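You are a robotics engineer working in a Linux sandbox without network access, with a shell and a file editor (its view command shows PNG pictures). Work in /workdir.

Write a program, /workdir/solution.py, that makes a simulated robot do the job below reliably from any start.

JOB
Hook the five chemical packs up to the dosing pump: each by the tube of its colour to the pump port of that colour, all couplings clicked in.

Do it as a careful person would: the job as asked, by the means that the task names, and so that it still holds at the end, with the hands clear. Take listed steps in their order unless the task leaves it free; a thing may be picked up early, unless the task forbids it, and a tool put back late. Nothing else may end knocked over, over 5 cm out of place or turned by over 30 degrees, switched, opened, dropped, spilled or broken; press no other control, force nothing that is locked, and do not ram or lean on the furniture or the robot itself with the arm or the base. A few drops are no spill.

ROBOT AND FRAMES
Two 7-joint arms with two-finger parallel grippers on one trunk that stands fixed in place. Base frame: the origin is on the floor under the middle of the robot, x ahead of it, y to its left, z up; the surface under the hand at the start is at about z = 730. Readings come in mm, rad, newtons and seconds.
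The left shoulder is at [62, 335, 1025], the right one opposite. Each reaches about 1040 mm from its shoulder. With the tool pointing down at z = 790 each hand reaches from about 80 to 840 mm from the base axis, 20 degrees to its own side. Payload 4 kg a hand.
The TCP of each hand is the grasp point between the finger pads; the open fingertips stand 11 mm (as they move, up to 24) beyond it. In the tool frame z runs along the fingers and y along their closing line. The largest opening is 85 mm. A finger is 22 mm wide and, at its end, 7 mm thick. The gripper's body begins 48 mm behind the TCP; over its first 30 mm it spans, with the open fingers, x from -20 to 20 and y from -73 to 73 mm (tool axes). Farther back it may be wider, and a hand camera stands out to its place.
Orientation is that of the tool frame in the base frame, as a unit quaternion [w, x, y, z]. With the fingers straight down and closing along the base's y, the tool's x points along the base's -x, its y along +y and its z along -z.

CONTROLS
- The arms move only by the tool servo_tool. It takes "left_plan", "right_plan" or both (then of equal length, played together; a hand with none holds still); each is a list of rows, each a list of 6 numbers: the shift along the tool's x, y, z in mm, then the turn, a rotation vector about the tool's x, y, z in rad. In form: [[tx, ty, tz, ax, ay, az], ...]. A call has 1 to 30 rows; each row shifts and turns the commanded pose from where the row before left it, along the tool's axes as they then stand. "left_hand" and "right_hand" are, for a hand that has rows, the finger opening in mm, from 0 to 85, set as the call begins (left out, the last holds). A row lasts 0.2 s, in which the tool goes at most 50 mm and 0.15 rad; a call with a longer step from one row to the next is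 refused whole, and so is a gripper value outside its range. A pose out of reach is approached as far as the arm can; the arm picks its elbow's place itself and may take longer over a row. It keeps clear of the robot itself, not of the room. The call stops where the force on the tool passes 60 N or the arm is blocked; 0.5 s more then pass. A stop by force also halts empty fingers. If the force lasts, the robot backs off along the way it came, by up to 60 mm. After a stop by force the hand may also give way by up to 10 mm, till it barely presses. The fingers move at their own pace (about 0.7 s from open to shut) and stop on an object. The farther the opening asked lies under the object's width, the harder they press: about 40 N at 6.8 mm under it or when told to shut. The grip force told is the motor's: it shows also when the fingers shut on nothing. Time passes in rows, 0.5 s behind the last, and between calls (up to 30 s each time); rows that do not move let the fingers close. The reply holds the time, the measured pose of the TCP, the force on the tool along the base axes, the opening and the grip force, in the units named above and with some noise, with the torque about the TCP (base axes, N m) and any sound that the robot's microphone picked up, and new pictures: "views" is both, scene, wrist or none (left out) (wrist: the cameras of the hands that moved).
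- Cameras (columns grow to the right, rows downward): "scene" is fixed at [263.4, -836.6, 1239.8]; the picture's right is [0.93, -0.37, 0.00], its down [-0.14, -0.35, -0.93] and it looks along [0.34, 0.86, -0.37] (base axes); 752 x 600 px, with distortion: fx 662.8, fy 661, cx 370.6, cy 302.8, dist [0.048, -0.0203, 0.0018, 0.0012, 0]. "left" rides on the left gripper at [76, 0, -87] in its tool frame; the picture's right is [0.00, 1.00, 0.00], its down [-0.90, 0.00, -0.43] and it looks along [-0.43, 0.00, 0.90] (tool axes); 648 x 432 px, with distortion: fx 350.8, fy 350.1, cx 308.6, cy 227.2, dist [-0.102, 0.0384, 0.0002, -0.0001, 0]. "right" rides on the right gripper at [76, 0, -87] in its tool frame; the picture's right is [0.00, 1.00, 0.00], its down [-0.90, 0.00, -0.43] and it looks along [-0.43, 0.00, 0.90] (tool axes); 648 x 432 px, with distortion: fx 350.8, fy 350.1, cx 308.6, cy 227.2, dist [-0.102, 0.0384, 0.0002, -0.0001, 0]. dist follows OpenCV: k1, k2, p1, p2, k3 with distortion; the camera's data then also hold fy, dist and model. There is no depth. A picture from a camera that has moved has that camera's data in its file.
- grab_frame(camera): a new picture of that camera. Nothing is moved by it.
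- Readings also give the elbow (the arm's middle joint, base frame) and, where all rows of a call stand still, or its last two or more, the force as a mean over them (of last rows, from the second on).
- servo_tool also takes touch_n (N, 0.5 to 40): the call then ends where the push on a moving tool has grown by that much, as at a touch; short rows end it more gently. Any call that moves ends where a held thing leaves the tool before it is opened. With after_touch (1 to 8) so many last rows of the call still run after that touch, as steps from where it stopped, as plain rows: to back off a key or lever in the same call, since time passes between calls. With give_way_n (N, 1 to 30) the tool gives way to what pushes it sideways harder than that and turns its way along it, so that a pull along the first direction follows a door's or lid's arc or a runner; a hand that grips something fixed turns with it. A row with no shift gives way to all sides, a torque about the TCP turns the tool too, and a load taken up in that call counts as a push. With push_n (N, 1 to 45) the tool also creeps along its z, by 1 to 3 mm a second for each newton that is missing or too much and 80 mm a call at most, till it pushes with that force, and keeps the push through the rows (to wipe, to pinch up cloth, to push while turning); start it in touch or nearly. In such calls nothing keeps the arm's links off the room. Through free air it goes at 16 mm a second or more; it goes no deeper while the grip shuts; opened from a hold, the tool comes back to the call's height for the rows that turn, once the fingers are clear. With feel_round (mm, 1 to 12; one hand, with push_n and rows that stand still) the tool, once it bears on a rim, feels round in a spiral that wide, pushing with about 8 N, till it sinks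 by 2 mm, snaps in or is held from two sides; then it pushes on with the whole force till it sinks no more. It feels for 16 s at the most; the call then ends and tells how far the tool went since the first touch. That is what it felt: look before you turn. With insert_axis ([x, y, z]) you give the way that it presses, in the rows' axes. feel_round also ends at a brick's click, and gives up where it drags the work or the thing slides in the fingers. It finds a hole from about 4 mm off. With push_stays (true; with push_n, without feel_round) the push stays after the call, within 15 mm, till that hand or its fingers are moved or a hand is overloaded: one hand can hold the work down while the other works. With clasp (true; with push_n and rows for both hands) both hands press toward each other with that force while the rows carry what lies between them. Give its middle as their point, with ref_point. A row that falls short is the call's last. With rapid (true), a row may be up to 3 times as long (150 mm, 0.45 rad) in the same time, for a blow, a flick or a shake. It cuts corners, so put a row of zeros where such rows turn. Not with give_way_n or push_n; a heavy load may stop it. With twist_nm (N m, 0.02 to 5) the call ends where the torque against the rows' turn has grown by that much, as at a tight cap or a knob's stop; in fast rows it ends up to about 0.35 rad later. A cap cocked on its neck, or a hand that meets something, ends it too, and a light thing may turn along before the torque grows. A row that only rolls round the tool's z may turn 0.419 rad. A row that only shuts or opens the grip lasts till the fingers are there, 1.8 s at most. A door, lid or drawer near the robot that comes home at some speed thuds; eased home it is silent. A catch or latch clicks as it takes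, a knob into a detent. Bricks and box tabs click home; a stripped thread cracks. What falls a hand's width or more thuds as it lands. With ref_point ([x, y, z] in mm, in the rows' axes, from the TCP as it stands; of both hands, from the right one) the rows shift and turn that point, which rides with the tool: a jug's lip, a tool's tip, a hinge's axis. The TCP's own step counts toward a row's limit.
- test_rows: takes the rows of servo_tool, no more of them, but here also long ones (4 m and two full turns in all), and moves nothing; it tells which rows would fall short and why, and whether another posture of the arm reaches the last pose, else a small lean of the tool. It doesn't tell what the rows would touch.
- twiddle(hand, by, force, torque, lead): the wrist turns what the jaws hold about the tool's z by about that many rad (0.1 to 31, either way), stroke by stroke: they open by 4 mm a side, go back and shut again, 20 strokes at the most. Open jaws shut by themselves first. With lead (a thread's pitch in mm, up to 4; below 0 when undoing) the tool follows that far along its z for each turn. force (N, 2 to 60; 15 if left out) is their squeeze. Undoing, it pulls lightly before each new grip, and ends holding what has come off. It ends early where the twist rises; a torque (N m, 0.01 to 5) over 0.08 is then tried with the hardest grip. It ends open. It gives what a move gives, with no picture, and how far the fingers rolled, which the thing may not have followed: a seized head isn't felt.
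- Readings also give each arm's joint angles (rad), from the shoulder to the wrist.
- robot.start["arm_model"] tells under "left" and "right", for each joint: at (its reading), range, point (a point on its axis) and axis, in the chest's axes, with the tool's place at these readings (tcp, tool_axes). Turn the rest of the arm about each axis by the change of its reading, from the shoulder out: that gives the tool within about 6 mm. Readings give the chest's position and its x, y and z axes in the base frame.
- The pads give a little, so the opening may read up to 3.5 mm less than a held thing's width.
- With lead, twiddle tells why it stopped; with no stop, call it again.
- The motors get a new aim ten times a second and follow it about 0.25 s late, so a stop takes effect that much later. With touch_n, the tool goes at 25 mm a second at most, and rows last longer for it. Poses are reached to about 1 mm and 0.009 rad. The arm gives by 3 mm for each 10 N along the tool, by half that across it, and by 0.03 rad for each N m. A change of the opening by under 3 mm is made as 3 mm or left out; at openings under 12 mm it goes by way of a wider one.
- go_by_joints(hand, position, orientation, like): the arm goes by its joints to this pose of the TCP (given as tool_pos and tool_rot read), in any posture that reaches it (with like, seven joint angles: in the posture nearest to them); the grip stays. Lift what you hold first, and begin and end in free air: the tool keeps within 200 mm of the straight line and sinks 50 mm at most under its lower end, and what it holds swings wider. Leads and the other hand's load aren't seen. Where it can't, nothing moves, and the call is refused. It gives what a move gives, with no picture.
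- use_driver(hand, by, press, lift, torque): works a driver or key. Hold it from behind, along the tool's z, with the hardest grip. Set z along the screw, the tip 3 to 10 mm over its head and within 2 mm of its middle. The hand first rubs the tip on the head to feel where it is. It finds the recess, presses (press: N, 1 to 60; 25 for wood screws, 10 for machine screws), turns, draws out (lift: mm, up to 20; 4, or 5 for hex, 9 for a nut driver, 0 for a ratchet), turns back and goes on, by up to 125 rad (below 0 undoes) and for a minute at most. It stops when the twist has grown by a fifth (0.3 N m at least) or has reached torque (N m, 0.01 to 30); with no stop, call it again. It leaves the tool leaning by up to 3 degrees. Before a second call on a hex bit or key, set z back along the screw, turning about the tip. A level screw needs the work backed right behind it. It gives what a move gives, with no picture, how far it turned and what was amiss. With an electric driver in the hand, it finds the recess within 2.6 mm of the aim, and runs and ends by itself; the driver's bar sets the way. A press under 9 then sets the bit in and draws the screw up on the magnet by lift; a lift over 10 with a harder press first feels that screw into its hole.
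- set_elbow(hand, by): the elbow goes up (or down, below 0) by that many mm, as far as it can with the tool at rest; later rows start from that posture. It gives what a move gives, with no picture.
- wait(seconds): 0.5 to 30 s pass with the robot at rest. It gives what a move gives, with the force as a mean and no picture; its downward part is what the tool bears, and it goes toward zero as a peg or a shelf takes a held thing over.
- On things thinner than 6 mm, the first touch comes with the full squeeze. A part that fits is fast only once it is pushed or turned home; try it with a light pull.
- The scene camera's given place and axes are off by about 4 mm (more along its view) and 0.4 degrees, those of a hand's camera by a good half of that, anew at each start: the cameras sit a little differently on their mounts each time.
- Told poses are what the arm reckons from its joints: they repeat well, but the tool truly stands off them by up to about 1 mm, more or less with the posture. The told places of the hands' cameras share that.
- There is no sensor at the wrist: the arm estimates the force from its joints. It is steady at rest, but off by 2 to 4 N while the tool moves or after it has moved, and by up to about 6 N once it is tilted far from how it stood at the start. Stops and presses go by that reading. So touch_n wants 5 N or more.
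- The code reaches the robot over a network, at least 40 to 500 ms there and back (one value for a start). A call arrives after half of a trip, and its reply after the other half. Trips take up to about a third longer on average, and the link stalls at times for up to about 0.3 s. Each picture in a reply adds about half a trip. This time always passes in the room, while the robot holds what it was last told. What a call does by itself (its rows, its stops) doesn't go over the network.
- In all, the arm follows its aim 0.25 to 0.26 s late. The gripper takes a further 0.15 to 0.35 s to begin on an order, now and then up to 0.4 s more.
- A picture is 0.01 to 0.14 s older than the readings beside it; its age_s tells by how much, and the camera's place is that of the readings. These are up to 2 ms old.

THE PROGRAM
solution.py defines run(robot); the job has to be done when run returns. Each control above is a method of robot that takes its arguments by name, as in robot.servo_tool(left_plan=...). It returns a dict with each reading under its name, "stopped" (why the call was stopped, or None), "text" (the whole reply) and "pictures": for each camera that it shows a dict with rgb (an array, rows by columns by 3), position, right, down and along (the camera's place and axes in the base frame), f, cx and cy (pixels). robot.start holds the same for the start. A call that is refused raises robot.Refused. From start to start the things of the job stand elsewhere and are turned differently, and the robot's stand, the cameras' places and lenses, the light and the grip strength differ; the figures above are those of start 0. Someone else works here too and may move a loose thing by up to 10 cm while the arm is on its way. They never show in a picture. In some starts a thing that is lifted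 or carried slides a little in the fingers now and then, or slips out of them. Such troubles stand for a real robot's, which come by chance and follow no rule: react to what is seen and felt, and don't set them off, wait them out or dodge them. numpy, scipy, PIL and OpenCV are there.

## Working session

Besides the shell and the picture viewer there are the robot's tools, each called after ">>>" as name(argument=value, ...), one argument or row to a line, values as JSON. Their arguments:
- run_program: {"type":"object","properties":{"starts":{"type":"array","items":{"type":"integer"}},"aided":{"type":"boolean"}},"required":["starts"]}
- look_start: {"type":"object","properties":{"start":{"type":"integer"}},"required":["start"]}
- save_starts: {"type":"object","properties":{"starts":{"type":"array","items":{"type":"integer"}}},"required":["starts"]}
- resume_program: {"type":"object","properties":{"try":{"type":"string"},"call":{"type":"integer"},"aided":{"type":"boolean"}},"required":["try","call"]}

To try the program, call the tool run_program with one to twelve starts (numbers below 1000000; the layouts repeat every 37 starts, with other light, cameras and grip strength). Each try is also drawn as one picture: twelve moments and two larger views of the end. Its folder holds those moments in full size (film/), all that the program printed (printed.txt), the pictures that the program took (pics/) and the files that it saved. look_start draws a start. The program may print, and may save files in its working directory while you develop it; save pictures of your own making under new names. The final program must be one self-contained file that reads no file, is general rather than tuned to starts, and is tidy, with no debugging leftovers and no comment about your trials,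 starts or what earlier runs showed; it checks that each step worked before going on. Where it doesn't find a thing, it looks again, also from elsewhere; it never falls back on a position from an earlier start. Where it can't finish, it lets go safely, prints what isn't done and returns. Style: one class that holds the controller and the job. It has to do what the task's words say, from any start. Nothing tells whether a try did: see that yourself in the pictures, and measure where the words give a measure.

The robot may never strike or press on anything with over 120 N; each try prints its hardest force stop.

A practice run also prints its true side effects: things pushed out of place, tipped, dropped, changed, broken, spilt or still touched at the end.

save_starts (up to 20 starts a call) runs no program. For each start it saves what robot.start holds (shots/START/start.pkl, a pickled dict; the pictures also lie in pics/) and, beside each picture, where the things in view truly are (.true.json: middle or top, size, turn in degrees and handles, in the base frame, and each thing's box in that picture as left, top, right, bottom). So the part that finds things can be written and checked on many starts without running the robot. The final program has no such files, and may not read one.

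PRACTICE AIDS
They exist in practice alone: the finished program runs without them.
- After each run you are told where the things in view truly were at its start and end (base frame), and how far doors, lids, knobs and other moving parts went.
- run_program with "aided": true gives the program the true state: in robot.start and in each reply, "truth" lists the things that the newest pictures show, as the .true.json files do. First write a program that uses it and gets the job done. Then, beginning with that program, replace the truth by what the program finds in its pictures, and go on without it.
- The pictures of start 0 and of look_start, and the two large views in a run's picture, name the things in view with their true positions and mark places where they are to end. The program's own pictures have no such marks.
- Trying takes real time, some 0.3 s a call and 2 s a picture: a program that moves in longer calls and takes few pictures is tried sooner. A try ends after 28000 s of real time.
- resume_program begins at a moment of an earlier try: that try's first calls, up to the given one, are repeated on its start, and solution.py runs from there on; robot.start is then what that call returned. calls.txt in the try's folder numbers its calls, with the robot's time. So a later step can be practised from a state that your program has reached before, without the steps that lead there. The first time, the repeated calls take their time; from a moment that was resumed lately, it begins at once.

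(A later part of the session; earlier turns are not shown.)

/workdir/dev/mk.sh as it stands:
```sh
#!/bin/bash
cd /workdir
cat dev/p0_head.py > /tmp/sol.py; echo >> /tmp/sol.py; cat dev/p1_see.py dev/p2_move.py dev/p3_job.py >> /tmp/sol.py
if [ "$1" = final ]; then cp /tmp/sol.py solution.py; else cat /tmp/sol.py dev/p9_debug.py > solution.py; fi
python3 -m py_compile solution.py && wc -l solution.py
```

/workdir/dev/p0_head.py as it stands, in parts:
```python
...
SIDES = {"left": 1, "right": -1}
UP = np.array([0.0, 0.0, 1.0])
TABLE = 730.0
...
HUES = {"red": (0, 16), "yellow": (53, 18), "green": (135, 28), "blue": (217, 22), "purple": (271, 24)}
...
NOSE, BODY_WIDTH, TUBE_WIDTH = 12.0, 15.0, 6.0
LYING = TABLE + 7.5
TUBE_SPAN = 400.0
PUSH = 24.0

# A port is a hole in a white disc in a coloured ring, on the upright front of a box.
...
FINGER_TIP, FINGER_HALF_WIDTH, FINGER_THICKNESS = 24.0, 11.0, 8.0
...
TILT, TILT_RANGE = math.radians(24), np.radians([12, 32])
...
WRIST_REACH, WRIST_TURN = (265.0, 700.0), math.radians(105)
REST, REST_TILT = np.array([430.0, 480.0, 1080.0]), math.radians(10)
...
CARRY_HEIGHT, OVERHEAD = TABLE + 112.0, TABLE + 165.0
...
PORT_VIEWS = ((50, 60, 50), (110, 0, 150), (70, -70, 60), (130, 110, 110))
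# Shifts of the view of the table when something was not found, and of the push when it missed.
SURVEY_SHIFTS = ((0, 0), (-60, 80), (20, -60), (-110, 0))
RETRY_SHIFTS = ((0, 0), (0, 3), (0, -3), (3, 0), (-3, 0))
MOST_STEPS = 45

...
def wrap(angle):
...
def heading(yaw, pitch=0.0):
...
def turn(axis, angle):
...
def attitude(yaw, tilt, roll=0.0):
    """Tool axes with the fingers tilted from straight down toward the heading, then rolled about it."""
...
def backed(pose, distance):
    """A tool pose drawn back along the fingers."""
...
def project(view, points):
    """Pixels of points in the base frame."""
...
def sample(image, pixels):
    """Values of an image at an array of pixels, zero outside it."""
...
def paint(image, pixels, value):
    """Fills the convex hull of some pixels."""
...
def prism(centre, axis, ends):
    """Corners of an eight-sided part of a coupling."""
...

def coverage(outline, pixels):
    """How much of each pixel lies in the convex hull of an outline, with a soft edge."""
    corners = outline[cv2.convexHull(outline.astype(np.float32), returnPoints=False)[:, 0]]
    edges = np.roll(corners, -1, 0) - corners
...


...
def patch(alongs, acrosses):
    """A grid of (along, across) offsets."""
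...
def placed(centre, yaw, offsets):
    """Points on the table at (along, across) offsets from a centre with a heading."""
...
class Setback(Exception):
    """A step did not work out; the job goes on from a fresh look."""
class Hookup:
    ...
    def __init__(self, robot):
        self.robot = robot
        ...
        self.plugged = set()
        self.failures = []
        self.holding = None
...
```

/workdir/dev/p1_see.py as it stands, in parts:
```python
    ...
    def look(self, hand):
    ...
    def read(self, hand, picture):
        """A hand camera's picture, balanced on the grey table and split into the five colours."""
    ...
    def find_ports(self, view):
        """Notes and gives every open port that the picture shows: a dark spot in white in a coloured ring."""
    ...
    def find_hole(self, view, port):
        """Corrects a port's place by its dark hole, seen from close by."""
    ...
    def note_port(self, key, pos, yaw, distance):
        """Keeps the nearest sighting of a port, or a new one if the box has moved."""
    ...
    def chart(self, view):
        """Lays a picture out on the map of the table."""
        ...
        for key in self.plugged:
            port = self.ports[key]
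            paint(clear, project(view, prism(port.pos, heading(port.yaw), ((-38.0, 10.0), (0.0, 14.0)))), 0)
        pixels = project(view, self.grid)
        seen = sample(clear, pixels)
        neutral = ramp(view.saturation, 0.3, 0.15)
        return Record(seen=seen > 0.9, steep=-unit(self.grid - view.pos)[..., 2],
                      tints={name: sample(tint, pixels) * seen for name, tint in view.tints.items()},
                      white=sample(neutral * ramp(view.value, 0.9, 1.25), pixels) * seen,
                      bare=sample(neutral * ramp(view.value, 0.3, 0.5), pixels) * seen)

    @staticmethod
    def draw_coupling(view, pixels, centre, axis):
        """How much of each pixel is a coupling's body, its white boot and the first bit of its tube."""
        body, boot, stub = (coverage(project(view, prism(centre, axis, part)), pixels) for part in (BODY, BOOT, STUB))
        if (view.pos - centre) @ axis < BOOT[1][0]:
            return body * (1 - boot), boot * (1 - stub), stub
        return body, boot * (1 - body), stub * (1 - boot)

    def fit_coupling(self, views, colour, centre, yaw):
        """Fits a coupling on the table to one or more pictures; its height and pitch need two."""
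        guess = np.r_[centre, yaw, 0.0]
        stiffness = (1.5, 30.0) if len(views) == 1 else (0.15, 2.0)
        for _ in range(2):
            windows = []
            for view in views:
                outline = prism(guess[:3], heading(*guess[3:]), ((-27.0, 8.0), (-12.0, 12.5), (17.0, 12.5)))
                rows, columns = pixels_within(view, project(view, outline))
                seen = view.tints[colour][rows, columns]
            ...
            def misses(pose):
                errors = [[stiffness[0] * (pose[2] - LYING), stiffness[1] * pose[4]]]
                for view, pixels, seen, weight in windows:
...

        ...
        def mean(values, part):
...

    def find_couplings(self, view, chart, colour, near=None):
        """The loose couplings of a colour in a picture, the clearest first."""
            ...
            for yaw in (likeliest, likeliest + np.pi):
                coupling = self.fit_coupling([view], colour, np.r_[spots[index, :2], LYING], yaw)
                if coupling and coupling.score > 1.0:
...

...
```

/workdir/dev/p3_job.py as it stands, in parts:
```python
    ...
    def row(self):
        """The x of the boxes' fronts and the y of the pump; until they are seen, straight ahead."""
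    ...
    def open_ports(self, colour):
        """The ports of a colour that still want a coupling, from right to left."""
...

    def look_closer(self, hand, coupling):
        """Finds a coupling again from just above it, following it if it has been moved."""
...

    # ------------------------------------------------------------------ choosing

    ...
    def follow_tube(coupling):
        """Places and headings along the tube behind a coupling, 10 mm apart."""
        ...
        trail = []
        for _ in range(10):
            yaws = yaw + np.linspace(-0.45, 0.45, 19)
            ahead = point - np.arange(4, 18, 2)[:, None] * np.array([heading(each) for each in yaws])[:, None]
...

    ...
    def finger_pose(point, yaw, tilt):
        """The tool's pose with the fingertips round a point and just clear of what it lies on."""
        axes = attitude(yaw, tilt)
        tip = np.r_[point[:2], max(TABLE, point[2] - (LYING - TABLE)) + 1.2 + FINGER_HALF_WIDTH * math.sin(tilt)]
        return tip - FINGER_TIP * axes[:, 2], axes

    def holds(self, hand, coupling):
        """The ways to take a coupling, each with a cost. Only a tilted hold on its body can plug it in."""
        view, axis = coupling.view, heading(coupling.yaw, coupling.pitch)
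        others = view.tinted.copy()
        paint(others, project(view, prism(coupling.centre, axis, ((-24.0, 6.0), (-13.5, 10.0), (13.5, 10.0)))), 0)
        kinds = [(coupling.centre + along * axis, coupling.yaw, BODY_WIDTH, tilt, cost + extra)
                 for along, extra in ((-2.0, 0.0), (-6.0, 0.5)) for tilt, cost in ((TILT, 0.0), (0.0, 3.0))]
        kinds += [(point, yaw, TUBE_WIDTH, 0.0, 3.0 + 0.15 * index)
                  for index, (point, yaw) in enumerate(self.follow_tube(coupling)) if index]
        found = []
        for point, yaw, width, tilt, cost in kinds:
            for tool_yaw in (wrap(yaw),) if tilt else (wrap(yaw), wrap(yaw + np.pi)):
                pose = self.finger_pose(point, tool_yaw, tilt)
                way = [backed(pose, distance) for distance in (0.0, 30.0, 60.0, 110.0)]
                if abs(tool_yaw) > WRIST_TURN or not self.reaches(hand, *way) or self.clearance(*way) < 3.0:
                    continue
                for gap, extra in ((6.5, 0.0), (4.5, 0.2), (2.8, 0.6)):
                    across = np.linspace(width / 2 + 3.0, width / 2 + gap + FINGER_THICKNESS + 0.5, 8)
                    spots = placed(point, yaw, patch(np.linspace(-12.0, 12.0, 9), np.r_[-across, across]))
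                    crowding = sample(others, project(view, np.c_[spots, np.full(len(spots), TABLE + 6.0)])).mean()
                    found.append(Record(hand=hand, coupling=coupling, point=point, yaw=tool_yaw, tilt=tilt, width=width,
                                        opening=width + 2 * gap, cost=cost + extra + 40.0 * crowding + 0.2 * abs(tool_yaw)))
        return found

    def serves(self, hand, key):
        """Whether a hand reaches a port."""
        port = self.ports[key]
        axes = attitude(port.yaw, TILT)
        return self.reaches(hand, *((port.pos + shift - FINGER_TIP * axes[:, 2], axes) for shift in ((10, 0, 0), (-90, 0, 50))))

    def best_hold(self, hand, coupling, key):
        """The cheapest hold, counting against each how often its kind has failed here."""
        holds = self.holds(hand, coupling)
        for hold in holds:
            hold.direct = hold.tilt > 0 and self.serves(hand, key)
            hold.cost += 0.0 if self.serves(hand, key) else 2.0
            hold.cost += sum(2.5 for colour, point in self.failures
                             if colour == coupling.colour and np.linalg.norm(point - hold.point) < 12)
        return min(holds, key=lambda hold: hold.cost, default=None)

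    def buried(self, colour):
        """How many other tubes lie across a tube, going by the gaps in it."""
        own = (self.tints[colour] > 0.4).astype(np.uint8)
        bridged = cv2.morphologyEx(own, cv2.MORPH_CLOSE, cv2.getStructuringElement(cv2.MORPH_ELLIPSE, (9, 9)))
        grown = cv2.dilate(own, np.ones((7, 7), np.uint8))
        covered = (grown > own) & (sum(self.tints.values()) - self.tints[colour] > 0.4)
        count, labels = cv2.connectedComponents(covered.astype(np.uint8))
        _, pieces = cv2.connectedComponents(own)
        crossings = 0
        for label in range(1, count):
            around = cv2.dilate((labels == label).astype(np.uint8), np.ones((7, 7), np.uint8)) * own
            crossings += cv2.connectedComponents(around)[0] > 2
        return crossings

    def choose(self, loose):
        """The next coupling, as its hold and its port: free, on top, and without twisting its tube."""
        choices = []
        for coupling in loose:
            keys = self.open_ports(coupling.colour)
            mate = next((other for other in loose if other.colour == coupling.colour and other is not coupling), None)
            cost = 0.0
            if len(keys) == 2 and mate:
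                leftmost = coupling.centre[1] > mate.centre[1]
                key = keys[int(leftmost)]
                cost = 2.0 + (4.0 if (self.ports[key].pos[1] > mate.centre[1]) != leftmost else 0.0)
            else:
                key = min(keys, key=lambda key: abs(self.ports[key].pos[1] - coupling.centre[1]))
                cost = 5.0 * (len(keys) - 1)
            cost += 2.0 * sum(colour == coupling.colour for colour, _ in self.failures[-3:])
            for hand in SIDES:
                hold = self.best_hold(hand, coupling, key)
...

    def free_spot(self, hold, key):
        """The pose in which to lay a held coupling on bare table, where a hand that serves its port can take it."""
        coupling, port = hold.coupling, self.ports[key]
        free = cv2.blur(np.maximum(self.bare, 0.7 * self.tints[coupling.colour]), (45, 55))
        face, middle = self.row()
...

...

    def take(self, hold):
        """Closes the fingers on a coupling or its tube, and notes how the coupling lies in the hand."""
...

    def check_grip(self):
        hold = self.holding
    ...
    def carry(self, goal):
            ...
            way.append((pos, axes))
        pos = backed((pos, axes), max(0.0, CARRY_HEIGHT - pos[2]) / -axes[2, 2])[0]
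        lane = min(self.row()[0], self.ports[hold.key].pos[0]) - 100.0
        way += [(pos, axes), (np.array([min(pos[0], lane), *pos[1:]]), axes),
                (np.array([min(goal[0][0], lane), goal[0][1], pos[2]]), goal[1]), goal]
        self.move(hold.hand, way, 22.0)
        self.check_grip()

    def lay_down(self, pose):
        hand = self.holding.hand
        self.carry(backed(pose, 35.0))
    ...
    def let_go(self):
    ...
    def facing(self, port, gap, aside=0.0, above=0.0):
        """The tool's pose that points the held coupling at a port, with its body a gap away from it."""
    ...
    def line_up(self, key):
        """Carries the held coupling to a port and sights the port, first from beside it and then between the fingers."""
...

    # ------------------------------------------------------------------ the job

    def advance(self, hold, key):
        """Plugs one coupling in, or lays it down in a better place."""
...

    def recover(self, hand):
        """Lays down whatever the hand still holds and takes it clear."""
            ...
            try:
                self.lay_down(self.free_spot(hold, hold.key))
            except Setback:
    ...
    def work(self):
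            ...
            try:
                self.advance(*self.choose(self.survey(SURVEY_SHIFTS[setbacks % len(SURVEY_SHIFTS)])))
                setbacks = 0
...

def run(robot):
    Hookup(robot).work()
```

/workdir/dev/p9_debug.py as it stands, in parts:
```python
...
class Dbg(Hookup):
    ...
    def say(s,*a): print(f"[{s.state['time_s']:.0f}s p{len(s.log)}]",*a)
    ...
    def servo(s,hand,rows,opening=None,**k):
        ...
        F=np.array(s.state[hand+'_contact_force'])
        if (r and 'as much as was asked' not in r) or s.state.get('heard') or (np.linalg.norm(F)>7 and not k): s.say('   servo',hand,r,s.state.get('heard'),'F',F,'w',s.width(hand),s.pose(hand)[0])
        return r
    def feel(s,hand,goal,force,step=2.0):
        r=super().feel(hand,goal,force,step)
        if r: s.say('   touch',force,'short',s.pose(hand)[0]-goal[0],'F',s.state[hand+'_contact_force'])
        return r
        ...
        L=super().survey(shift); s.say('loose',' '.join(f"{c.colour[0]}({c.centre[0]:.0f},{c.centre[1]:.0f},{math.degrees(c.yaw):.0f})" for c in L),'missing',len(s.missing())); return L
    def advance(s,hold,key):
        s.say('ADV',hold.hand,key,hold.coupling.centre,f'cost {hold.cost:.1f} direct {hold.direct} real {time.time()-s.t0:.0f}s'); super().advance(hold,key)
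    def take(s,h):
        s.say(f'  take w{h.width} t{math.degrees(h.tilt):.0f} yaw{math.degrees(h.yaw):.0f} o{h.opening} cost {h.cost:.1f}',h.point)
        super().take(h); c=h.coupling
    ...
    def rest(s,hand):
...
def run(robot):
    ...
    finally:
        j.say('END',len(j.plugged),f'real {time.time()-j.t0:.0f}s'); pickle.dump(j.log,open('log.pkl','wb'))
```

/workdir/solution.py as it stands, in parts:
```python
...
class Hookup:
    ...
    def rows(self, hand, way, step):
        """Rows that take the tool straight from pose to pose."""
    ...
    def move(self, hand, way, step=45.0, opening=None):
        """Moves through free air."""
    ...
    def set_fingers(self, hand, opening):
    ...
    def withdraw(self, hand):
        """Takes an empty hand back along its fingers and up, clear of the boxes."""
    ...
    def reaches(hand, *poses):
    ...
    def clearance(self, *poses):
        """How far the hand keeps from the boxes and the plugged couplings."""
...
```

```bash
cd /workdir && python3 - <<'E'
s=open('dev/p3_job.py').read()
def between(s,a,b): i=s.index(a); return i,s.index(b,i)
def rep(s,a,b,new):
    i,k=between(s,a,b); return s[:i]+new+s[k:]
s=rep(s,"    def look_closer","    # ------------------------------------------------------------------ choosing",'''    def look_closer(self, hold):
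        """Finds a coupling again from just above the place to be taken, following it if it has been moved."""
        hand, coupling, point = hold.hand, hold.coupling, hold.point
        for _ in range(3):
            x = min(0.75 * point[0] + 0.25 * coupling.centre[0], self.row()[0] - 30)
            poses = [(np.array([x - back, point[1] + SIDES[hand] * aside, OVERHEAD]), attitude(0.0, REST_TILT))
                     for back, aside in ((20, 0), (30, 30), (40, 60), (50, 100))]
            self.move(hand, [next((pose for pose in poses if self.reaches(hand, pose)), poses[-1])], opening=85)
            view = self.look(hand)
            self.find_ports(view)
            found = self.find_couplings(view, self.chart(view), coupling.colour, coupling.centre)
            if not found:
                break
            before, coupling = coupling, min(found, key=lambda other: np.linalg.norm(other.centre - coupling.centre))
            point = coupling.centre
            if np.linalg.norm(coupling.centre - before.centre) < 25:
                return coupling
        raise Setback("the coupling is not where it was")

''')
s=s.replace("        for _ in range(10):\n            yaws","        for _ in range(18):\n            yaws")
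s=rep(s,"    def holds(","    def serves(",'''    def holds(self, hand, coupling):
        """The ways to get at a coupling, each with a cost.

        Only a tilted hold on its body can plug it in. An upright hold on its body or its tube moves it.
        A comb slides the open fingers along its tube to push away what lies on it or beside it.
        """
        view, axis = coupling.view, heading(coupling.yaw, coupling.pitch)
        others = view.tinted.copy()
        paint(others, project(view, prism(coupling.centre, axis, ((-24.0, 6.0), (-13.5, 10.0), (13.5, 10.0)))), 0)
        trail = self.follow_tube(coupling)
        ways = [(kind, [(coupling.centre + along * axis, coupling.yaw)], cost + extra)
                for along, extra in ((-2.0, 0.0), (-6.0, 0.5)) for kind, cost in (("tilted", 0.0), ("upright", 3.0))]
        for index in range(1, len(trail)):
            past = [(coupling.centre + along * axis, coupling.yaw) for along in (-12.0, 16.0)]
            ways += [("tube", [trail[index]], 4.0 + 0.15 * index), ("comb", trail[index::-2] + past, 2.5 + 0.1 * index)]
        found = []
        for (kind, path, cost), flip in itertools.product(ways, (0.0, np.pi)):
            (point, yaw), tilt = path[0], TILT * (kind == "tilted")
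            if (flip and tilt) or any(abs(wrap(each + flip)) > WRIST_TURN for _, each in path):
                continue
            poses = [self.finger_pose(place * (1, 1, kind != "comb"), each + flip, tilt) for place, each in path]
            swept = [backed(pose, back) for pose in (poses[0], poses[-1]) for back in (0.0, 30.0, 60.0, 110.0)]
            if not self.reaches(hand, *swept) or self.clearance(*swept) < (30.0 if kind == "comb" else 3.0):
                continue
            width = TUBE_WIDTH if kind in ("tube", "comb") else BODY_WIDTH
            foreign = sample(view.tinted - view.tints[coupling.colour],
                             project(view, point + np.arange(-12, 13, 3)[:, None] * heading(yaw))).mean()
            for gap, extra in ((9.0, 0.0),) if kind == "comb" else ((6.5, 0.0), (4.5, 0.2), (2.8, 0.6)):
                across = np.linspace(width / 2 + 3.0, width / 2 + gap + FINGER_THICKNESS + 0.5, 8)
                spots = placed(point, yaw, patch(np.linspace(-12.0, 12.0, 9), np.r_[-across, across]))
                pixels = project(view, np.c_[spots, np.full(len(spots), TABLE + 6.0)])
                crowding = sample(others, pixels).mean() + 0.5 * foreign + 0.2 * (1 - sample(view.clear, pixels).mean())
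                found.append(Record(hand=hand, coupling=coupling, kind=kind, point=point, yaw=wrap(yaw + flip), tilt=tilt,
                                    poses=poses, width=width, opening=width + 2 * gap,
                                    cost=cost + extra + 40.0 * crowding + 0.2 * abs(wrap(yaw + flip))))
        return found

''')
s=rep(s,"    def best_hold(","    def free_spot(",'''    def best_hold(self, hand, coupling, key):
        """The cheapest hold, counting against each how often its kind has been tried here."""
        holds, serves = self.holds(hand, coupling), self.serves(hand, key)
        for hold in holds:
            hold.key, hold.direct = key, hold.kind == "tilted" and serves
            hold.cost += (0.0 if serves else 2.0) + sum(
                2.5 for old in self.tried if (old.kind, old.coupling.colour) == (hold.kind, coupling.colour)
                and np.linalg.norm(old.coupling.centre - coupling.centre) < 30)
        return min(holds, key=lambda hold: hold.cost, default=None)

    def burial(self, colour, couplings):
        """How many of some couplings the tube of a colour is likely to cover once it hangs from both its ports."""
        ends = [port.pos for key, port in self.ports.items() if key[0] == colour]
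        share = np.linspace(0.0, 1.0, 41)[:, None]
        sag = np.interp(abs(share - 0.5), (0.0, 0.1, 0.47, 0.5), (215.0, 200.0, 70.0, 30.0))
        loop = ends[0] + share * (ends[-1] - ends[0]) - sag * (1, 0, 0)
        return sum(math.exp(-(np.linalg.norm((loop - each.centre)[:, :2], axis=1).min() / 45.0) ** 2) for each in couplings)

    def order_costs(self, loose):
        """For each tube, the fewest couplings that get covered from here on if it is the next one."""
        tubes = {colour: [each for each in loose if each.colour == colour] for colour in HUES}
        tubes = {colour: ends for colour, ends in tubes.items() if ends}
        risk = {(first, later): self.burial(first, tubes[later]) for first, later in itertools.permutations(tubes, 2)}
        costs = {}
        for order in itertools.permutations(tubes):
            total = sum(risk[pair] for pair in itertools.combinations(order, 2))
            costs[order[0] if order else None] = min(total, costs.get(order[0] if order else None, np.inf))
        return costs

    def choose(self, loose):
        """The next hold: on a free coupling, sparing the others, and without twisting its tube."""
        order = self.order_costs(loose)
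        choices = []
        for coupling in loose:
            keys = self.open_ports(coupling.colour)
            mate = next((other for other in loose if other.colour == coupling.colour and other is not coupling), None)
            if mate:
                leftmost = coupling.centre[1] > mate.centre[1]
                key = keys[int(leftmost)]
                cost = 3.0 + (6.0 if (self.ports[key].pos[1] > mate.centre[1]) != leftmost else 0.0)
            else:
                key = min(keys, key=lambda key: abs(self.ports[key].pos[1] - coupling.centre[1]))
                cost = 8.0 * (len(keys) - 1)
            cost += 4.0 * order[coupling.colour] + sum(old.coupling.colour == coupling.colour for old in self.tried[-4:])
            holds = [self.best_hold(hand, coupling, key) for hand in SIDES]
            choices += [(cost + hold.cost - 0.001 * SIDES[hold.hand] * self.ports[key].pos[1], hold) for hold in holds if hold]
        if not choices:
            raise Setback("no loose coupling is in sight and in reach")
        return min(choices, key=lambda choice: choice[0])[1]

''')
s=s.replace("def free_spot(self, hold, key):","def free_spot(self, hold):").replace("coupling, port = hold.coupling, self.ports[key]\n","coupling, key, port = hold.coupling, hold.key, self.ports[hold.key]\n")
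s=rep(s,"    def take(","    def check_grip(",'''    def reach_down(self, hand, pose, leeway):
        """Lowers the open fingers to a pose, or to just above what stops them within some leeway."""
        self.move(hand, [backed(pose, 24.0)], 15.0)
        if self.feel(hand, pose, 6.0, 4.0):
            pos, axes = self.pose(hand)
            if pos[2] - pose[0][2] > leeway:
                raise Setback("something is under the fingers")
            self.move(hand, [(pos + 1.0 * UP, axes)])

    def comb(self, hold):
        """Slides the open fingers along the tube and past the coupling, and spreads them there."""
        hand = hold.hand
        self.move(hand, [backed(hold.poses[0], 110.0), backed(hold.poses[0], 40.0)], 30.0, hold.opening)
        self.reach_down(hand, hold.poses[0], 3.0)
        self.servo(hand, self.rows(hand, hold.poses[1:], 5.0), touch_n=10.0)
        self.set_fingers(hand, 42.0)
        self.withdraw(hand)

    def take(self, hold):
        """Closes the fingers on a coupling or its tube, and notes how the coupling lies in the hand."""
        hand, coupling, pose = hold.hand, hold.coupling, hold.poses[0]
        self.move(hand, [backed(pose, 110.0), backed(pose, 40.0)], 30.0, hold.opening)
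        if hold.tilt:
            along = (hold.point - coupling.centre) @ heading(coupling.yaw)
            coupling = self.fit_closely([coupling.view, self.look(hand)], coupling)
            hold.point, hold.yaw = coupling.centre + along * heading(coupling.yaw, coupling.pitch), coupling.yaw
            pose = self.finger_pose(hold.point, hold.yaw, np.clip(TILT + coupling.pitch, *TILT_RANGE))
        self.reach_down(hand, pose, 7.0 if hold.width == BODY_WIDTH else 3.0)
        self.holding, hold.coupling = hold, coupling
        self.set_fingers(hand, 0.0)
        self.check_grip()
        pos, axes = self.pose(hand)
        hold.centre = (coupling.centre - pos) @ axes * (1, 0, 1)
        hold.lean = math.asin(-axes[2, 0]) - coupling.pitch
        view = self.look(hand)
        between = project(view, pos + patch(range(-10, 15, 2), (-0.4 * hold.width, 0, 0.4 * hold.width)) @ axes.T[:2] + 19.0 * axes[:, 2])
        own, tinted = (sample(layer, between).mean() for layer in (view.tints[coupling.colour], view.tinted))
        print("   between", round(own, 2), round(tinted - own, 2))
        if tinted - own > 0.15:
            raise Setback("another tube is between the fingers")

''')
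s=s.replace("max(TABLE, point[2] - (LYING - TABLE)) + 1.2","max(TABLE, point[2] - 10.0) + 1.2")
s=rep(s,"        port = self.ports[key]\n        self.move(hand, [self.facing(port, 50.0","    # ------------------------------------------------------------------ the job",'''        port = self.ports[key]
        self.move(hand, [self.facing(port, 56.0, 0.0, 40.0), self.facing(port, 56.0), self.facing(port, 38.0)], 15.0)
        self.check_grip()
        self.find_hole(self.look(hand), port)

    def push_home(self, key, aside, above, force):
        """Pushes the held coupling at its port. Tells whether it is fast there; if not, it is drawn back."""
        hand, port = self.holding.hand, self.ports[key]
        for gap in (25.0, 15.0):
            self.move(hand, [self.facing(port, gap, aside, above)], 5.0)
        self.heard = ""
        self.feel(hand, self.facing(port, -40.0, aside, above), force)
        pos, axes = self.pose(hand)
        gap = (port.pos - pos - axes @ self.holding.centre) @ heading(port.yaw) - NOSE
        self.note_port(key, port.pos - min(gap, 0.0) * heading(port.yaw), port.yaw, 0.0)
        return "snap" in self.heard or self.feel(hand, (pos - 30.0 * heading(port.yaw), axes), 15.0, 4.0)

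    def plug(self, key):
        for push in PUSHES:
            self.line_up(key)
            if self.push_home(key, *push):
                self.plugged.add(key)
                self.let_go()
                return
        raise Setback("the coupling does not go in")

''')
s=rep(s,"    def advance(","    def recover(",'''    def advance(self, hold):
        """Plugs one coupling in, lays it down in a better place or frees it."""
        hand = hold.hand
        self.rest(next(other for other in SIDES if other != hand))
        try:
            closer = self.best_hold(hand, self.look_closer(hold), hold.key)
            if not closer:
                raise Setback("the coupling is out of reach")
            hold = closer
            if hold.kind == "comb":
                self.comb(hold)
            elif hold.direct:
                self.take(hold)
                self.plug(hold.key)
                return
            else:
                spot = self.free_spot(hold)
                self.take(hold)
                self.lay_down(spot)
                return
            self.tried.append(hold)
        except Setback:
            self.tried.append(hold)
            self.recover(hand)
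            raise

''')
s=s.replace("self.free_spot(hold, hold.key)","self.free_spot(hold)").replace("self.advance(*self.choose(","self.advance(self.choose(")
s=s.replace('''        pos = backed((pos, axes), max(0.0, CARRY_HEIGHT - pos[2]) / -axes[2, 2])[0]
        lane = min(self.row()[0], self.ports[hold.key].pos[0]) - 100.0
        way += [(pos, axes), (np.array([min(pos[0], lane), *pos[1:]]), axes),
                (np.array([min(goal[0][0], lane), goal[0][1], pos[2]]), goal[1]), goal]
''','''        pos = backed((pos, axes), max(0.0, CARRY_HEIGHT - pos[2]) / -axes[2, 2])[0]
        lane = min(self.row()[0], self.ports[hold.key].pos[0]) - 100.0
        start, end = (np.array([min(each[0], lane), each[1], pos[2]]) for each in (pos, goal[0]))
        way += [(pos, axes), (start, axes)]
        arc = (start + end) / 2 + min(90.0, 0.25 * abs(end[1] - start[1])) * UP, attitude(0.0, hold.tilt)
        if abs(end[1] - start[1]) > 200.0 and self.reaches(hold.hand, arc):
            way.append(arc)
        way += [(end, goal[1]), goal]
''').replace("self.move(hold.hand, way, 22.0)","self.move(hold.hand, way, 28.0)")
open('dev/p3_job.py','w').write(s)

h=open('dev/p0_head.py').read()
h=h.replace("PUSH = 24.0\n","").replace("self.failures = []","self.tried = []")
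h=h.replace('''# Shifts of the view of the table when something was not found, and of the push when it missed.
''','''# Shifts of the view of the table, for when something was not found.
''').replace("RETRY_SHIFTS = ((0, 0), (0, 3), (0, -3), (3, 0), (-3, 0))\n","# The pushes at a port, until one clicks: how far beside and above its middle, and how hard.\nPUSHES = ((0, 0, 28), (0, 2, 35), (0, -2.5, 35), (0, 4, 35))\n")
open('dev/p0_head.py','w').write(h)

s=open('dev/p1_see.py').read()
s=s.replace('''    def fit_coupling(self, views, colour, centre, yaw):
        """Fits a coupling on the table to one or more pictures; its height and pitch need two."""
        guess = np.r_[centre, yaw, 0.0]
        stiffness = (1.5, 30.0) if len(views) == 1 else (0.15, 2.0)
''','''    def fit_coupling(self, views, colour, guess, stiffness=(1.5, 30.0)):
        """Fits a coupling's place, yaw and pitch to pictures. The stiffness holds it on the table, and level."""
''').replace("stiffness[0] * (pose[2] - LYING)","stiffness[0] * (pose[2] - resting(pose[4]))")
s=s.replace("self.fit_coupling([view], colour, np.r_[spots[index, :2], LYING], yaw)","self.fit_coupling([view], colour, np.r_[spots[index, :2], LYING, yaw, 0.0])")
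s=s.replace('''    def find_couplings(''','''    def fit_closely(self, views, coupling):
        """Fits a coupling to two pictures, which also shows whether it lies on something."""
        closer = self.fit_coupling(views, coupling.colour, np.r_[coupling.centre, coupling.yaw, 0.0], (0.15, 2.0))
        if closer and closer.centre[2] < resting(closer.pitch) + 3.8:
            closer = self.fit_coupling(views, coupling.colour, np.r_[closer.centre, closer.yaw, closer.pitch], (15.0, 2.0))
        if not closer or closer.score < 0.7 or np.linalg.norm((closer.centre - coupling.centre)[:2]) > 15:
            raise Setback("the coupling is not where it was")
        return closer

    def find_couplings(''')
open('dev/p1_see.py','w').write(s)
h=open('dev/p0_head.py').read()
h=h.replace('''def coverage(''','''def resting(pitch):
    """The height of the middle of a coupling that touches the table."""
    return LYING + NOSE * (math.hypot(math.sin(pitch), 0.02) - 0.02)


def coverage(''')
open('dev/p0_head.py','w').write(h)

d=open('dev/p9_debug.py').read()
d=d.replace('''    def advance(s,hold,key):
        s.say('ADV',hold.hand,key,hold.coupling.centre,f'cost {hold.cost:.1f} direct {hold.direct} real {time.time()-s.t0:.0f}s'); super().advance(hold,key)
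''','''    def advance(s,hold):
        s.say('ADV',hold.hand,hold.key,hold.kind,hold.coupling.centre,f'cost {hold.cost:.1f} real {time.time()-s.t0:.0f}s'); super().advance(hold)
    def comb(s,h):
        s.say(f'  comb yaw{math.degrees(h.yaw):.0f} cost {h.cost:.1f}',h.point); super().comb(h)
    def push_home(s,key,a,b,f):
        hand=s.holding.hand; port=Record(**vars(s.ports[key])); s.pre=None
        r=super().push_home(key,a,b,f); n=turn('z',port.yaw); g=s.facing(port,0)[0]
        s.say('  PUSH',(a,b,f),r,s.heard,'pre',(s.pre-g)@n,'end',(s.post-g)@n); return r
''').replace("f'  take w{h.width}","f'  take {h.kind} d{int(h.direct)}").replace("if (r and 'as much as was asked' not in r) or s.state.get('heard') or","if (r and 'as much as was asked' not in r) or s.state.get('heard','snap')!='snap' or")
d=d.replace('''        r=super().feel(hand,goal,force,step)
        if r:''','''        if force>20: s.pre=s.pose(hand)[0]
        r=super().feel(hand,goal,force,step)
        if force>20: s.post=s.pose(hand)[0]
        elif r:''')
open('dev/p9_debug.py','w').write(d)
E
dev/mk.sh
cat > dev/t3.py <<'E'
import sys,pickle,time; sys.path.insert(0,'/workdir')
from solution import *
def load(run): return pickle.load(open(f'/workdir/runs/{run}/log.pkl','rb'))
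def setup(e):
    j=Dbg(Record(start=e['st'])); j.mount=e['mount']; j.ports={k:Record(**vars(v)) for k,v in e['ports'].items()}; j.plugged=set(e['plugged']); return j
def view(j,e):
    j.state=e['st']; return j.read(e['cam'],{**e['pic'],'rgb':cv2.imdecode(e['pic']['jpg'],1)})
def survey(L,i):
    j=setup(L[i]); q=[L[i],L[i+1]]; j.move=lambda *a,**k:None; j.look=lambda h:view(j,q.pop(0))
    return j,j.survey((0,0))
if __name__=='__main__':
    L=load(sys.argv[1])
    for i in eval(sys.argv[2]):
        t=time.time(); j,loose=survey(L,i); t1=time.time(); h=j.choose(loose); t2=time.time()
        print({k:round(v,2) for k,v in j.order_costs(loose).items()},h.hand,h.key,h.kind,h.point,round(h.cost,1),f'{t1-t:.1f}s {t2-t1:.1f}s')
E
python3 dev/t3.py 011_start3 "[10,46,62,78]"
```

```text
1016 solution.py
[78s p0] loose r(609,40,-27) r(580,-17,-27) y(601,-297,-21) y(580,-356,-19) g(603,242,-22) g(627,301,-22) b(533,74,-25) b(560,132,-26) p(586,-182,-16) p(603,-121,-15) missing 10
{'red': 3.45, 'yellow': 4.47, 'green': 5.18, 'blue': 3.36, 'purple': 3.01} right ('purple', 'pack') tilted [ 583.7 -181.5  737.5] 0.1 2.5s 0.7s
[339s p0] loose y(601,-297,-22) y(579,-358,-24) b(556,126,-30) b(547,107,-9) missing 5
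{'yellow': 0.38, 'blue': 0.42} right ('yellow', 'pack') tilted [ 599.5 -295.9  737.6] 2.2 1.2s 0.3s
[464s p0] loose b(557,126,-30) b(549,109,-2) missing 3
{'blue': 0} right ('blue', 'pack') comb [458.1 131.3 734.5] 3.3 1.2s 0.2s
[592s p0] loose b(564,144,-21) b(558,128,-2) missing 2
{'blue': 0} left ('blue', 'pump') comb [494.2 171.8 734.5] 3.0 1.2s 0.1s
```

```bash
cd /workdir && sed -i 's/cost += 4.0 \* order/cost += 7.0 * order/' dev/p3_job.py && python3 - <<'E'
d=open('/workdir/dev/p9_debug.py').read()
d=d.replace('''def run(robot):
    j=Dbg(robot)
''','''def run(robot):
    import sys; real=sys.stdout; sys.stdout=open('trace.txt','w',buffering=1)
    j=Dbg(robot)
''').replace("pickle.dump(j.log,open('log.pkl','wb'))","pickle.dump(j.log,open('log.pkl','wb')); sys.stdout=real; print('plugged',len(j.plugged),'tried',len(j.tried),f'real {time.time()-j.t0:.0f}s')")
open('/workdir/dev/p9_debug.py','w').write(d)
E
dev/mk.sh
```

```text
1017 solution.py
```

>>> run_program(
  starts=[0,1,2,3,4,5],
  aided=true,
)

```text
start 0: the program ran to its end; ended at 1051 s after 596 calls; force stops 0; side effects: none; picture: runs/015_start0/film.png
truly, at the start (base frame, mm): red tube middle [549.0, 92.0, 739.0]; red coupling middle [685.0, 40.0, 737.0], turned 57.0 degrees; red coupling middle [650.0, -13.0, 737.0], turned 57.0 degrees; yellow tube middle [497.0, -229.0, 735.0]; yellow coupling middle [634.0, -296.0, 737.0], turned 56.0 degrees; yellow coupling middle [589.0, -339.0, 737.0], turned 54.0 degrees; green tube middle [512.0, 197.0, 733.0]; green coupling middle [614.0, 305.0, 737.0], turned 124.0 degrees; green coupling middle [650.0, 252.0, 737.0], turned 124.0 degrees; blue tube middle [476.0, 48.0, 733.0]; blue coupling middle [582.0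, 151.0, 737.0], turned 122.0 degrees; blue coupling middle [616.0, 97.0, 737.0], turned 122.0 degrees; purple tube middle [528.0, -192.0, 738.0]; purple coupling middle [639.0, -99.0, 737.0], turned -45.0 degrees; purple coupling middle [665.0, -169.0, 738.0], turned -87.0 degrees; dosing pump middle [784.0, -53.0, 815.0], turned -90.0 degrees
truly, at the end (base frame, mm): red tube middle [642.0, 194.0, 763.0]; red coupling middle [724.0, 359.0, 775.0], turned -87.0 degrees; red coupling middle [724.0, 63.0, 775.0], turned -94.0 degrees; yellow tube middle [579.0, -39.0, 744.0]; yellow coupling middle [708.0, -89.0, 737.0], turned 68.0 degrees; yellow coupling middle [725.0, -38.0, 775.0], turned 90.0 degrees; green tube middle [601.0, 28.0, 751.0]; green coupling middle [723.0, 170.0, 774.0], turned 92.0 degrees; green coupling middle [724.0, -137.0, 775.0], turned 86.0 degrees; blue tube middle [585.0, -85.0, 753.0]; blue coupling middle [725.0, 12.0, 775.0], turned 91.0 degrees; blue coupling middle [704.0, -235.0, 775.0], turned 70.0 degrees; purple tube middle [623.0, -235.0, 757.0]; purple coupling middle [724.0, -89.0, 774.0], turned -86.0 degrees; purple coupling middle [724.0, -376.0, 775.0], turned -94.0 degrees; rinse jet middle [445.0, 530.0, 746.0], turned 90.0 degrees
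plugged 9 tried 12 real 1991s

start 1: the program ran to its end; ended at 1223 s after 633 calls; force stops 1, the hardest at 70 N; side effects: none; picture: runs/015_start1/film.png
truly, at the start (base frame, mm): red tube middle [470.0, 79.0, 733.0]; red coupling middle [615.0, 47.0, 737.0], turned 65.0 degrees; red coupling middle [588.0, -11.0, 737.0], turned 65.0 degrees; yellow tube middle [474.0, -289.0, 733.0]; yellow coupling middle [622.0, -305.0, 737.0], turned 72.0 degrees; yellow coupling middle [601.0, -366.0, 737.0], turned 72.0 degrees; green tube middle [426.0, 243.0, 733.0]; green coupling middle [562.0, 302.0, 737.0], turned 101.0 degrees; green coupling middle [572.0, 248.0, 737.0], turned 104.0 degrees; blue tube middle [421.0, 210.0, 739.0]; blue coupling middle [552.0, 164.0, 738.0], turned -103.0 degrees; blue coupling middle [539.0, 124.0, 737.0], turned -129.0 degrees; purple tube middle [486.0, -160.0, 733.0]; purple coupling middle [623.0, -101.0, 737.0], turned 101.0 degrees; purple coupling middle [635.0, -164.0, 737.0], turned 101.0 degrees; delimer pack middle [738.0, 167.0, 810.0], turned -92.0 degrees
truly, at the end (base frame, mm): red tube middle [557.0, 208.0, 752.0]; red coupling middle [674.0, 359.0, 775.0], turned 93.0 degrees; red coupling middle [674.0, 44.0, 775.0], turned 89.0 degrees; yellow tube middle [554.0, 101.0, 756.0]; yellow coupling middle [674.0, 265.0, 775.0], turned 92.0 degrees; yellow coupling middle [675.0, -57.0, 775.0], turned 90.0 degrees; green tube middle [549.0, -9.0, 748.0]; green coupling middle [669.0, 148.0, 774.0], turned 102.0 degrees; green coupling middle [673.0, -157.0, 774.0], turned 91.0 degrees; blue tube middle [554.0, -140.0, 765.0]; blue coupling middle [675.0, -7.0, 775.0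], turned -89.0 degrees; blue coupling middle [657.0, -283.0, 775.0], turned -91.0 degrees; purple tube middle [544.0, -241.0, 750.0]; purple coupling middle [675.0, -107.0, 775.0], turned 92.0 degrees; purple coupling middle [673.0, -371.0, 774.0], turned 90.0 degrees; rinse jet middle [395.0, 530.0, 746.0], turned 90.0 degrees
plugged 10 tried 14 real 2246s

start 2: the program ran to its end; ended at 598 s after 290 calls; force stops 0; side effects: none; picture: runs/015_start2/film.png
truly, at the start (base frame, mm): red tube middle [395.0, -81.0, 733.0]; red coupling middle [537.0, -125.0, 737.0], turned 60.0 degrees; red coupling middle [505.0, -180.0, 737.0], turned 60.0 degrees; yellow tube middle [331.0, -393.0, 733.0]; yellow coupling middle [456.0, -312.0, 737.0], turned 110.0 degrees; yellow coupling middle [478.0, -373.0, 737.0], turned 109.0 degrees; green tube middle [423.0, 255.0, 733.0]; green coupling middle [572.0, 263.0, 737.0], turned 81.0 degrees; green coupling middle [561.0, 200.0, 737.0], turned 81.0 degrees; blue tube middle [374.0, 90.0, 733.0]; blue coupling middle [523.0, 89.0, 737.0], turned 77.0 degrees; blue coupling middle [508.0, 27.0, 737.0], turned 77.0 degrees; purple tube middle [397.0, -304.0, 735.0]; purple coupling middle [533.0, -235.0, 737.0], turned 108.0 degrees; purple coupling middle [544.0, -309.0, 737.0], turned 101.0 degrees; rinse aid pack middle [692.0, -370.0, 810.0], turned -90.0 degrees
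truly, at the end (base frame, mm): red tube middle [497.0, 80.0, 750.0]; red coupling middle [616.0, 249.0, 775.0], turned 103.0 degrees; red coupling middle [622.0, -54.0, 774.0], turned 91.0 degrees; yellow tube middle [542.0, 5.0, 757.0]; yellow coupling middle [624.0, 164.0, 775.0], turned 94.0 degrees; yellow coupling middle [624.0, -153.0, 775.0], turned 88.0 degrees; green tube middle [504.0, -94.0, 755.0]; green coupling middle [624.0, 70.0, 775.0], turned 91.0 degrees; green coupling middle [624.0, -253.0, 775.0], turned 89.0 degrees; blue tube middle [495.0, -232.0, 753.0]; blue coupling middle [624.0, -104.0, 775.0], turned 92.0 degrees; blue coupling middle [625.0, -369.0, 775.0], turned 88.0 degrees; purple tube middle [494.0, -335.0, 750.0]; purple coupling middle [624.0, -204.0, 774.0], turned 92.0 degrees; purple coupling middle [625.0, -464.0, 775.0], turned 89.0 degrees; top washer middle [438.0, 525.0, 753.0], turned -90.0 degrees
plugged 10 tried 3 real 987s

start 3: the program ran to its end; ended at 1573 s after 788 calls; force stops 0; side effects: none; picture: runs/015_start3/film.png
truly, at the start (base frame, mm): red tube middle [455.0, 53.0, 733.0]; red coupling middle [607.0, 39.0, 737.0], turned 63.0 degrees; red coupling middle [578.0, -18.0, 737.0], turned 63.0 degrees; yellow tube middle [455.0, -276.0, 733.0]; yellow coupling middle [602.0, -295.0, 737.0], turned 70.0 degrees; yellow coupling middle [581.0, -355.0, 737.0], turned 70.0 degrees; green tube middle [479.0, 328.0, 733.0]; green coupling middle [625.0, 302.0, 737.0], turned 67.0 degrees; green coupling middle [601.0, 243.0, 737.0], turned 67.0 degrees; blue tube middle [414.0, 165.0, 733.0]; blue coupling middle [558.0, 132.0, 737.0], turned 65.0 degrees; blue coupling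 middle [531.0, 74.0, 737.0], turned 65.0 degrees; purple tube middle [455.0, -110.0, 733.0]; purple coupling middle [603.0, -119.0, 737.0], turned 74.0 degrees; purple coupling middle [586.0, -181.0, 737.0], turned 74.0 degrees; delimer pack middle [742.0, 170.0, 810.0], turned -90.0 degrees
truly, at the end (base frame, mm): red tube middle [553.0, 194.0, 748.0]; red coupling middle [674.0, 359.0, 774.0], turned 93.0 degrees; red coupling middle [673.0, 49.0, 774.0], turned 90.0 degrees; yellow tube middle [555.0, 88.0, 759.0]; yellow coupling middle [674.0, 264.0, 775.0], turned 93.0 degrees; yellow coupling middle [675.0, -51.0, 775.0], turned 90.0 degrees; green tube middle [561.0, 22.0, 752.0]; green coupling middle [674.0, 169.0, 774.0], turned 93.0 degrees; green coupling middle [674.0, -150.0, 775.0], turned 86.0 degrees; blue tube middle [545.0, -103.0, 766.0]; blue coupling middle [674.0, -1.0, 774.0], turned 90.0 degrees; blue coupling middle [666.0, -248.0, 775.0], turned 75.0 degrees; purple tube middle [542.0, 33.0, 751.0]; purple coupling middle [632.0, 30.0, 738.0], turned 47.0 degrees; purple coupling middle [675.0, -100.0, 775.0], turned 89.0 degrees; rinse jet middle [395.0, 530.0, 746.0], turned 90.0 degrees
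plugged 10 tried 17 real 3007s

start 4: the program ran to its end; ended at 1339 s after 606 calls; force stops 0; side effects: cf blue tube a on the floor; cf blue tube b on the floor; picture: runs/015_start4/film.png
truly, at the start (base frame, mm): red tube middle [509.0, -62.0, 736.0]; red coupling middle [650.0, -95.0, 738.0], turned -101.0 degrees; red coupling middle [624.0, -142.0, 739.0], turned -129.0 degrees; yellow tube middle [425.0, -314.0, 733.0]; yellow coupling middle [558.0, -249.0, 737.0], turned 104.0 degrees; yellow coupling middle [573.0, -311.0, 737.0], turned 104.0 degrees; green tube middle [545.0, 300.0, 733.0]; green coupling middle [687.0, 257.0, 737.0], turned 61.0 degrees; green coupling middle [656.0, 201.0, 737.0], turned 61.0 degrees; blue tube middle [509.0, 5.0, 738.0]; blue coupling middle [621.0, 112.0, 737.0], turned 124.0 degrees; blue coupling middle [641.0, 53.0, 738.0], turned 125.0 degrees; purple tube middle [527.0, -208.0, 735.0]; purple coupling middle [670.0, -247.0, 737.0], turned 60.0 degrees; purple coupling middle [637.0, -302.0, 737.0], turned 60.0 degrees; delimer pack middle [792.0, 70.0, 810.0], turned -90.0 degrees
truly, at the end (base frame, mm): red tube middle [630.0, 63.0, 751.0]; red coupling middle [719.0, 250.0, 774.0], turned -79.0 degrees; red coupling middle [653.0, 15.0, 741.0], turned -150.0 degrees; yellow tube middle [570.0, 11.0, 746.0]; yellow coupling middle [705.0, 160.0, 775.0], turned 100.0 degrees; yellow coupling middle [676.0, -64.0, 737.0], turned 120.0 degrees; green tube middle [576.0, -85.0, 748.0]; green coupling middle [683.0, 70.0, 775.0], turned 99.0 degrees; green coupling middle [712.0, -246.0, 772.0], turned 87.0 degrees; blue tube middle [339.0, -371.0, 1016.0]; blue coupling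 middle [457.0, -417.0, 1115.0], turned -93.0 degrees; blue coupling middle [221.0, -268.0, 807.0], turned 90.0 degrees; purple tube middle [585.0, -349.0, 754.0]; purple coupling middle [709.0, -201.0, 775.0], turned 102.0 degrees; purple coupling middle [725.0, -465.0, 775.0], turned 89.0 degrees; drive nozzle middle [445.0, 480.0, 746.0], turned 90.0 degrees
plugged 8 tried 10 real 2679s

start 5: the program ran to its end; ended at 730 s after 425 calls; force stops 0; side effects: none; picture: runs/015_start5/film.png
truly, at the start (base frame, mm): red tube middle [484.0, -12.0, 733.0]; red coupling middle [633.0, -17.0, 737.0], turned 75.0 degrees; red coupling middle [615.0, -79.0, 737.0], turned 75.0 degrees; yellow tube middle [394.0, -318.0, 733.0]; yellow coupling middle [532.0, -263.0, 737.0], turned 99.0 degrees; yellow coupling middle [543.0, -326.0, 737.0], turned 99.0 degrees; green tube middle [434.0, 253.0, 733.0]; green coupling middle [573.0, 307.0, 737.0], turned 99.0 degrees; green coupling middle [583.0, 244.0, 737.0], turned 99.0 degrees; blue tube middle [390.0, 80.0, 733.0]; blue coupling middle [525.0, 138.0, 737.0], turned 102.0 degrees; blue coupling middle [538.0, 75.0, 737.0], turned 98.0 degrees; purple tube middle [475.0, -161.0, 733.0]; purple coupling middle [619.0, -125.0, 737.0], turned 92.0 degrees; purple coupling middle [621.0, -189.0, 737.0], turned 92.0 degrees
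truly, at the end (base frame, mm): red tube middle [551.0, 209.0, 751.0]; red coupling middle [674.0, 361.0, 775.0], turned 91.0 degrees; red coupling middle [675.0, 56.0, 775.0], turned 88.0 degrees; yellow tube middle [541.0, 91.0, 753.0]; yellow coupling middle [662.0, 247.0, 775.0], turned 104.0 degrees; yellow coupling middle [674.0, -43.0, 775.0], turned 87.0 degrees; green tube middle [549.0, 9.0, 754.0]; green coupling middle [673.0, 162.0, 775.0], turned 94.0 degrees; green coupling middle [674.0, -143.0, 775.0], turned 86.0 degrees; blue tube middle [544.0, -128.0, 750.0]; blue coupling middle [674.0, 5.0, 775.0], turned 92.0 degrees; blue coupling middle [673.0, -257.0, 774.0], turned 88.0 degrees; purple tube middle [545.0, -224.0, 753.0]; purple coupling middle [675.0, -94.0, 775.0], turned 90.0 degrees; purple coupling middle [675.0, -364.0, 775.0], turned 88.0 degrees; rinse jet middle [395.0, 530.0, 746.0], turned 90.0 degrees
plugged 10 tried 10 real 1295s
```

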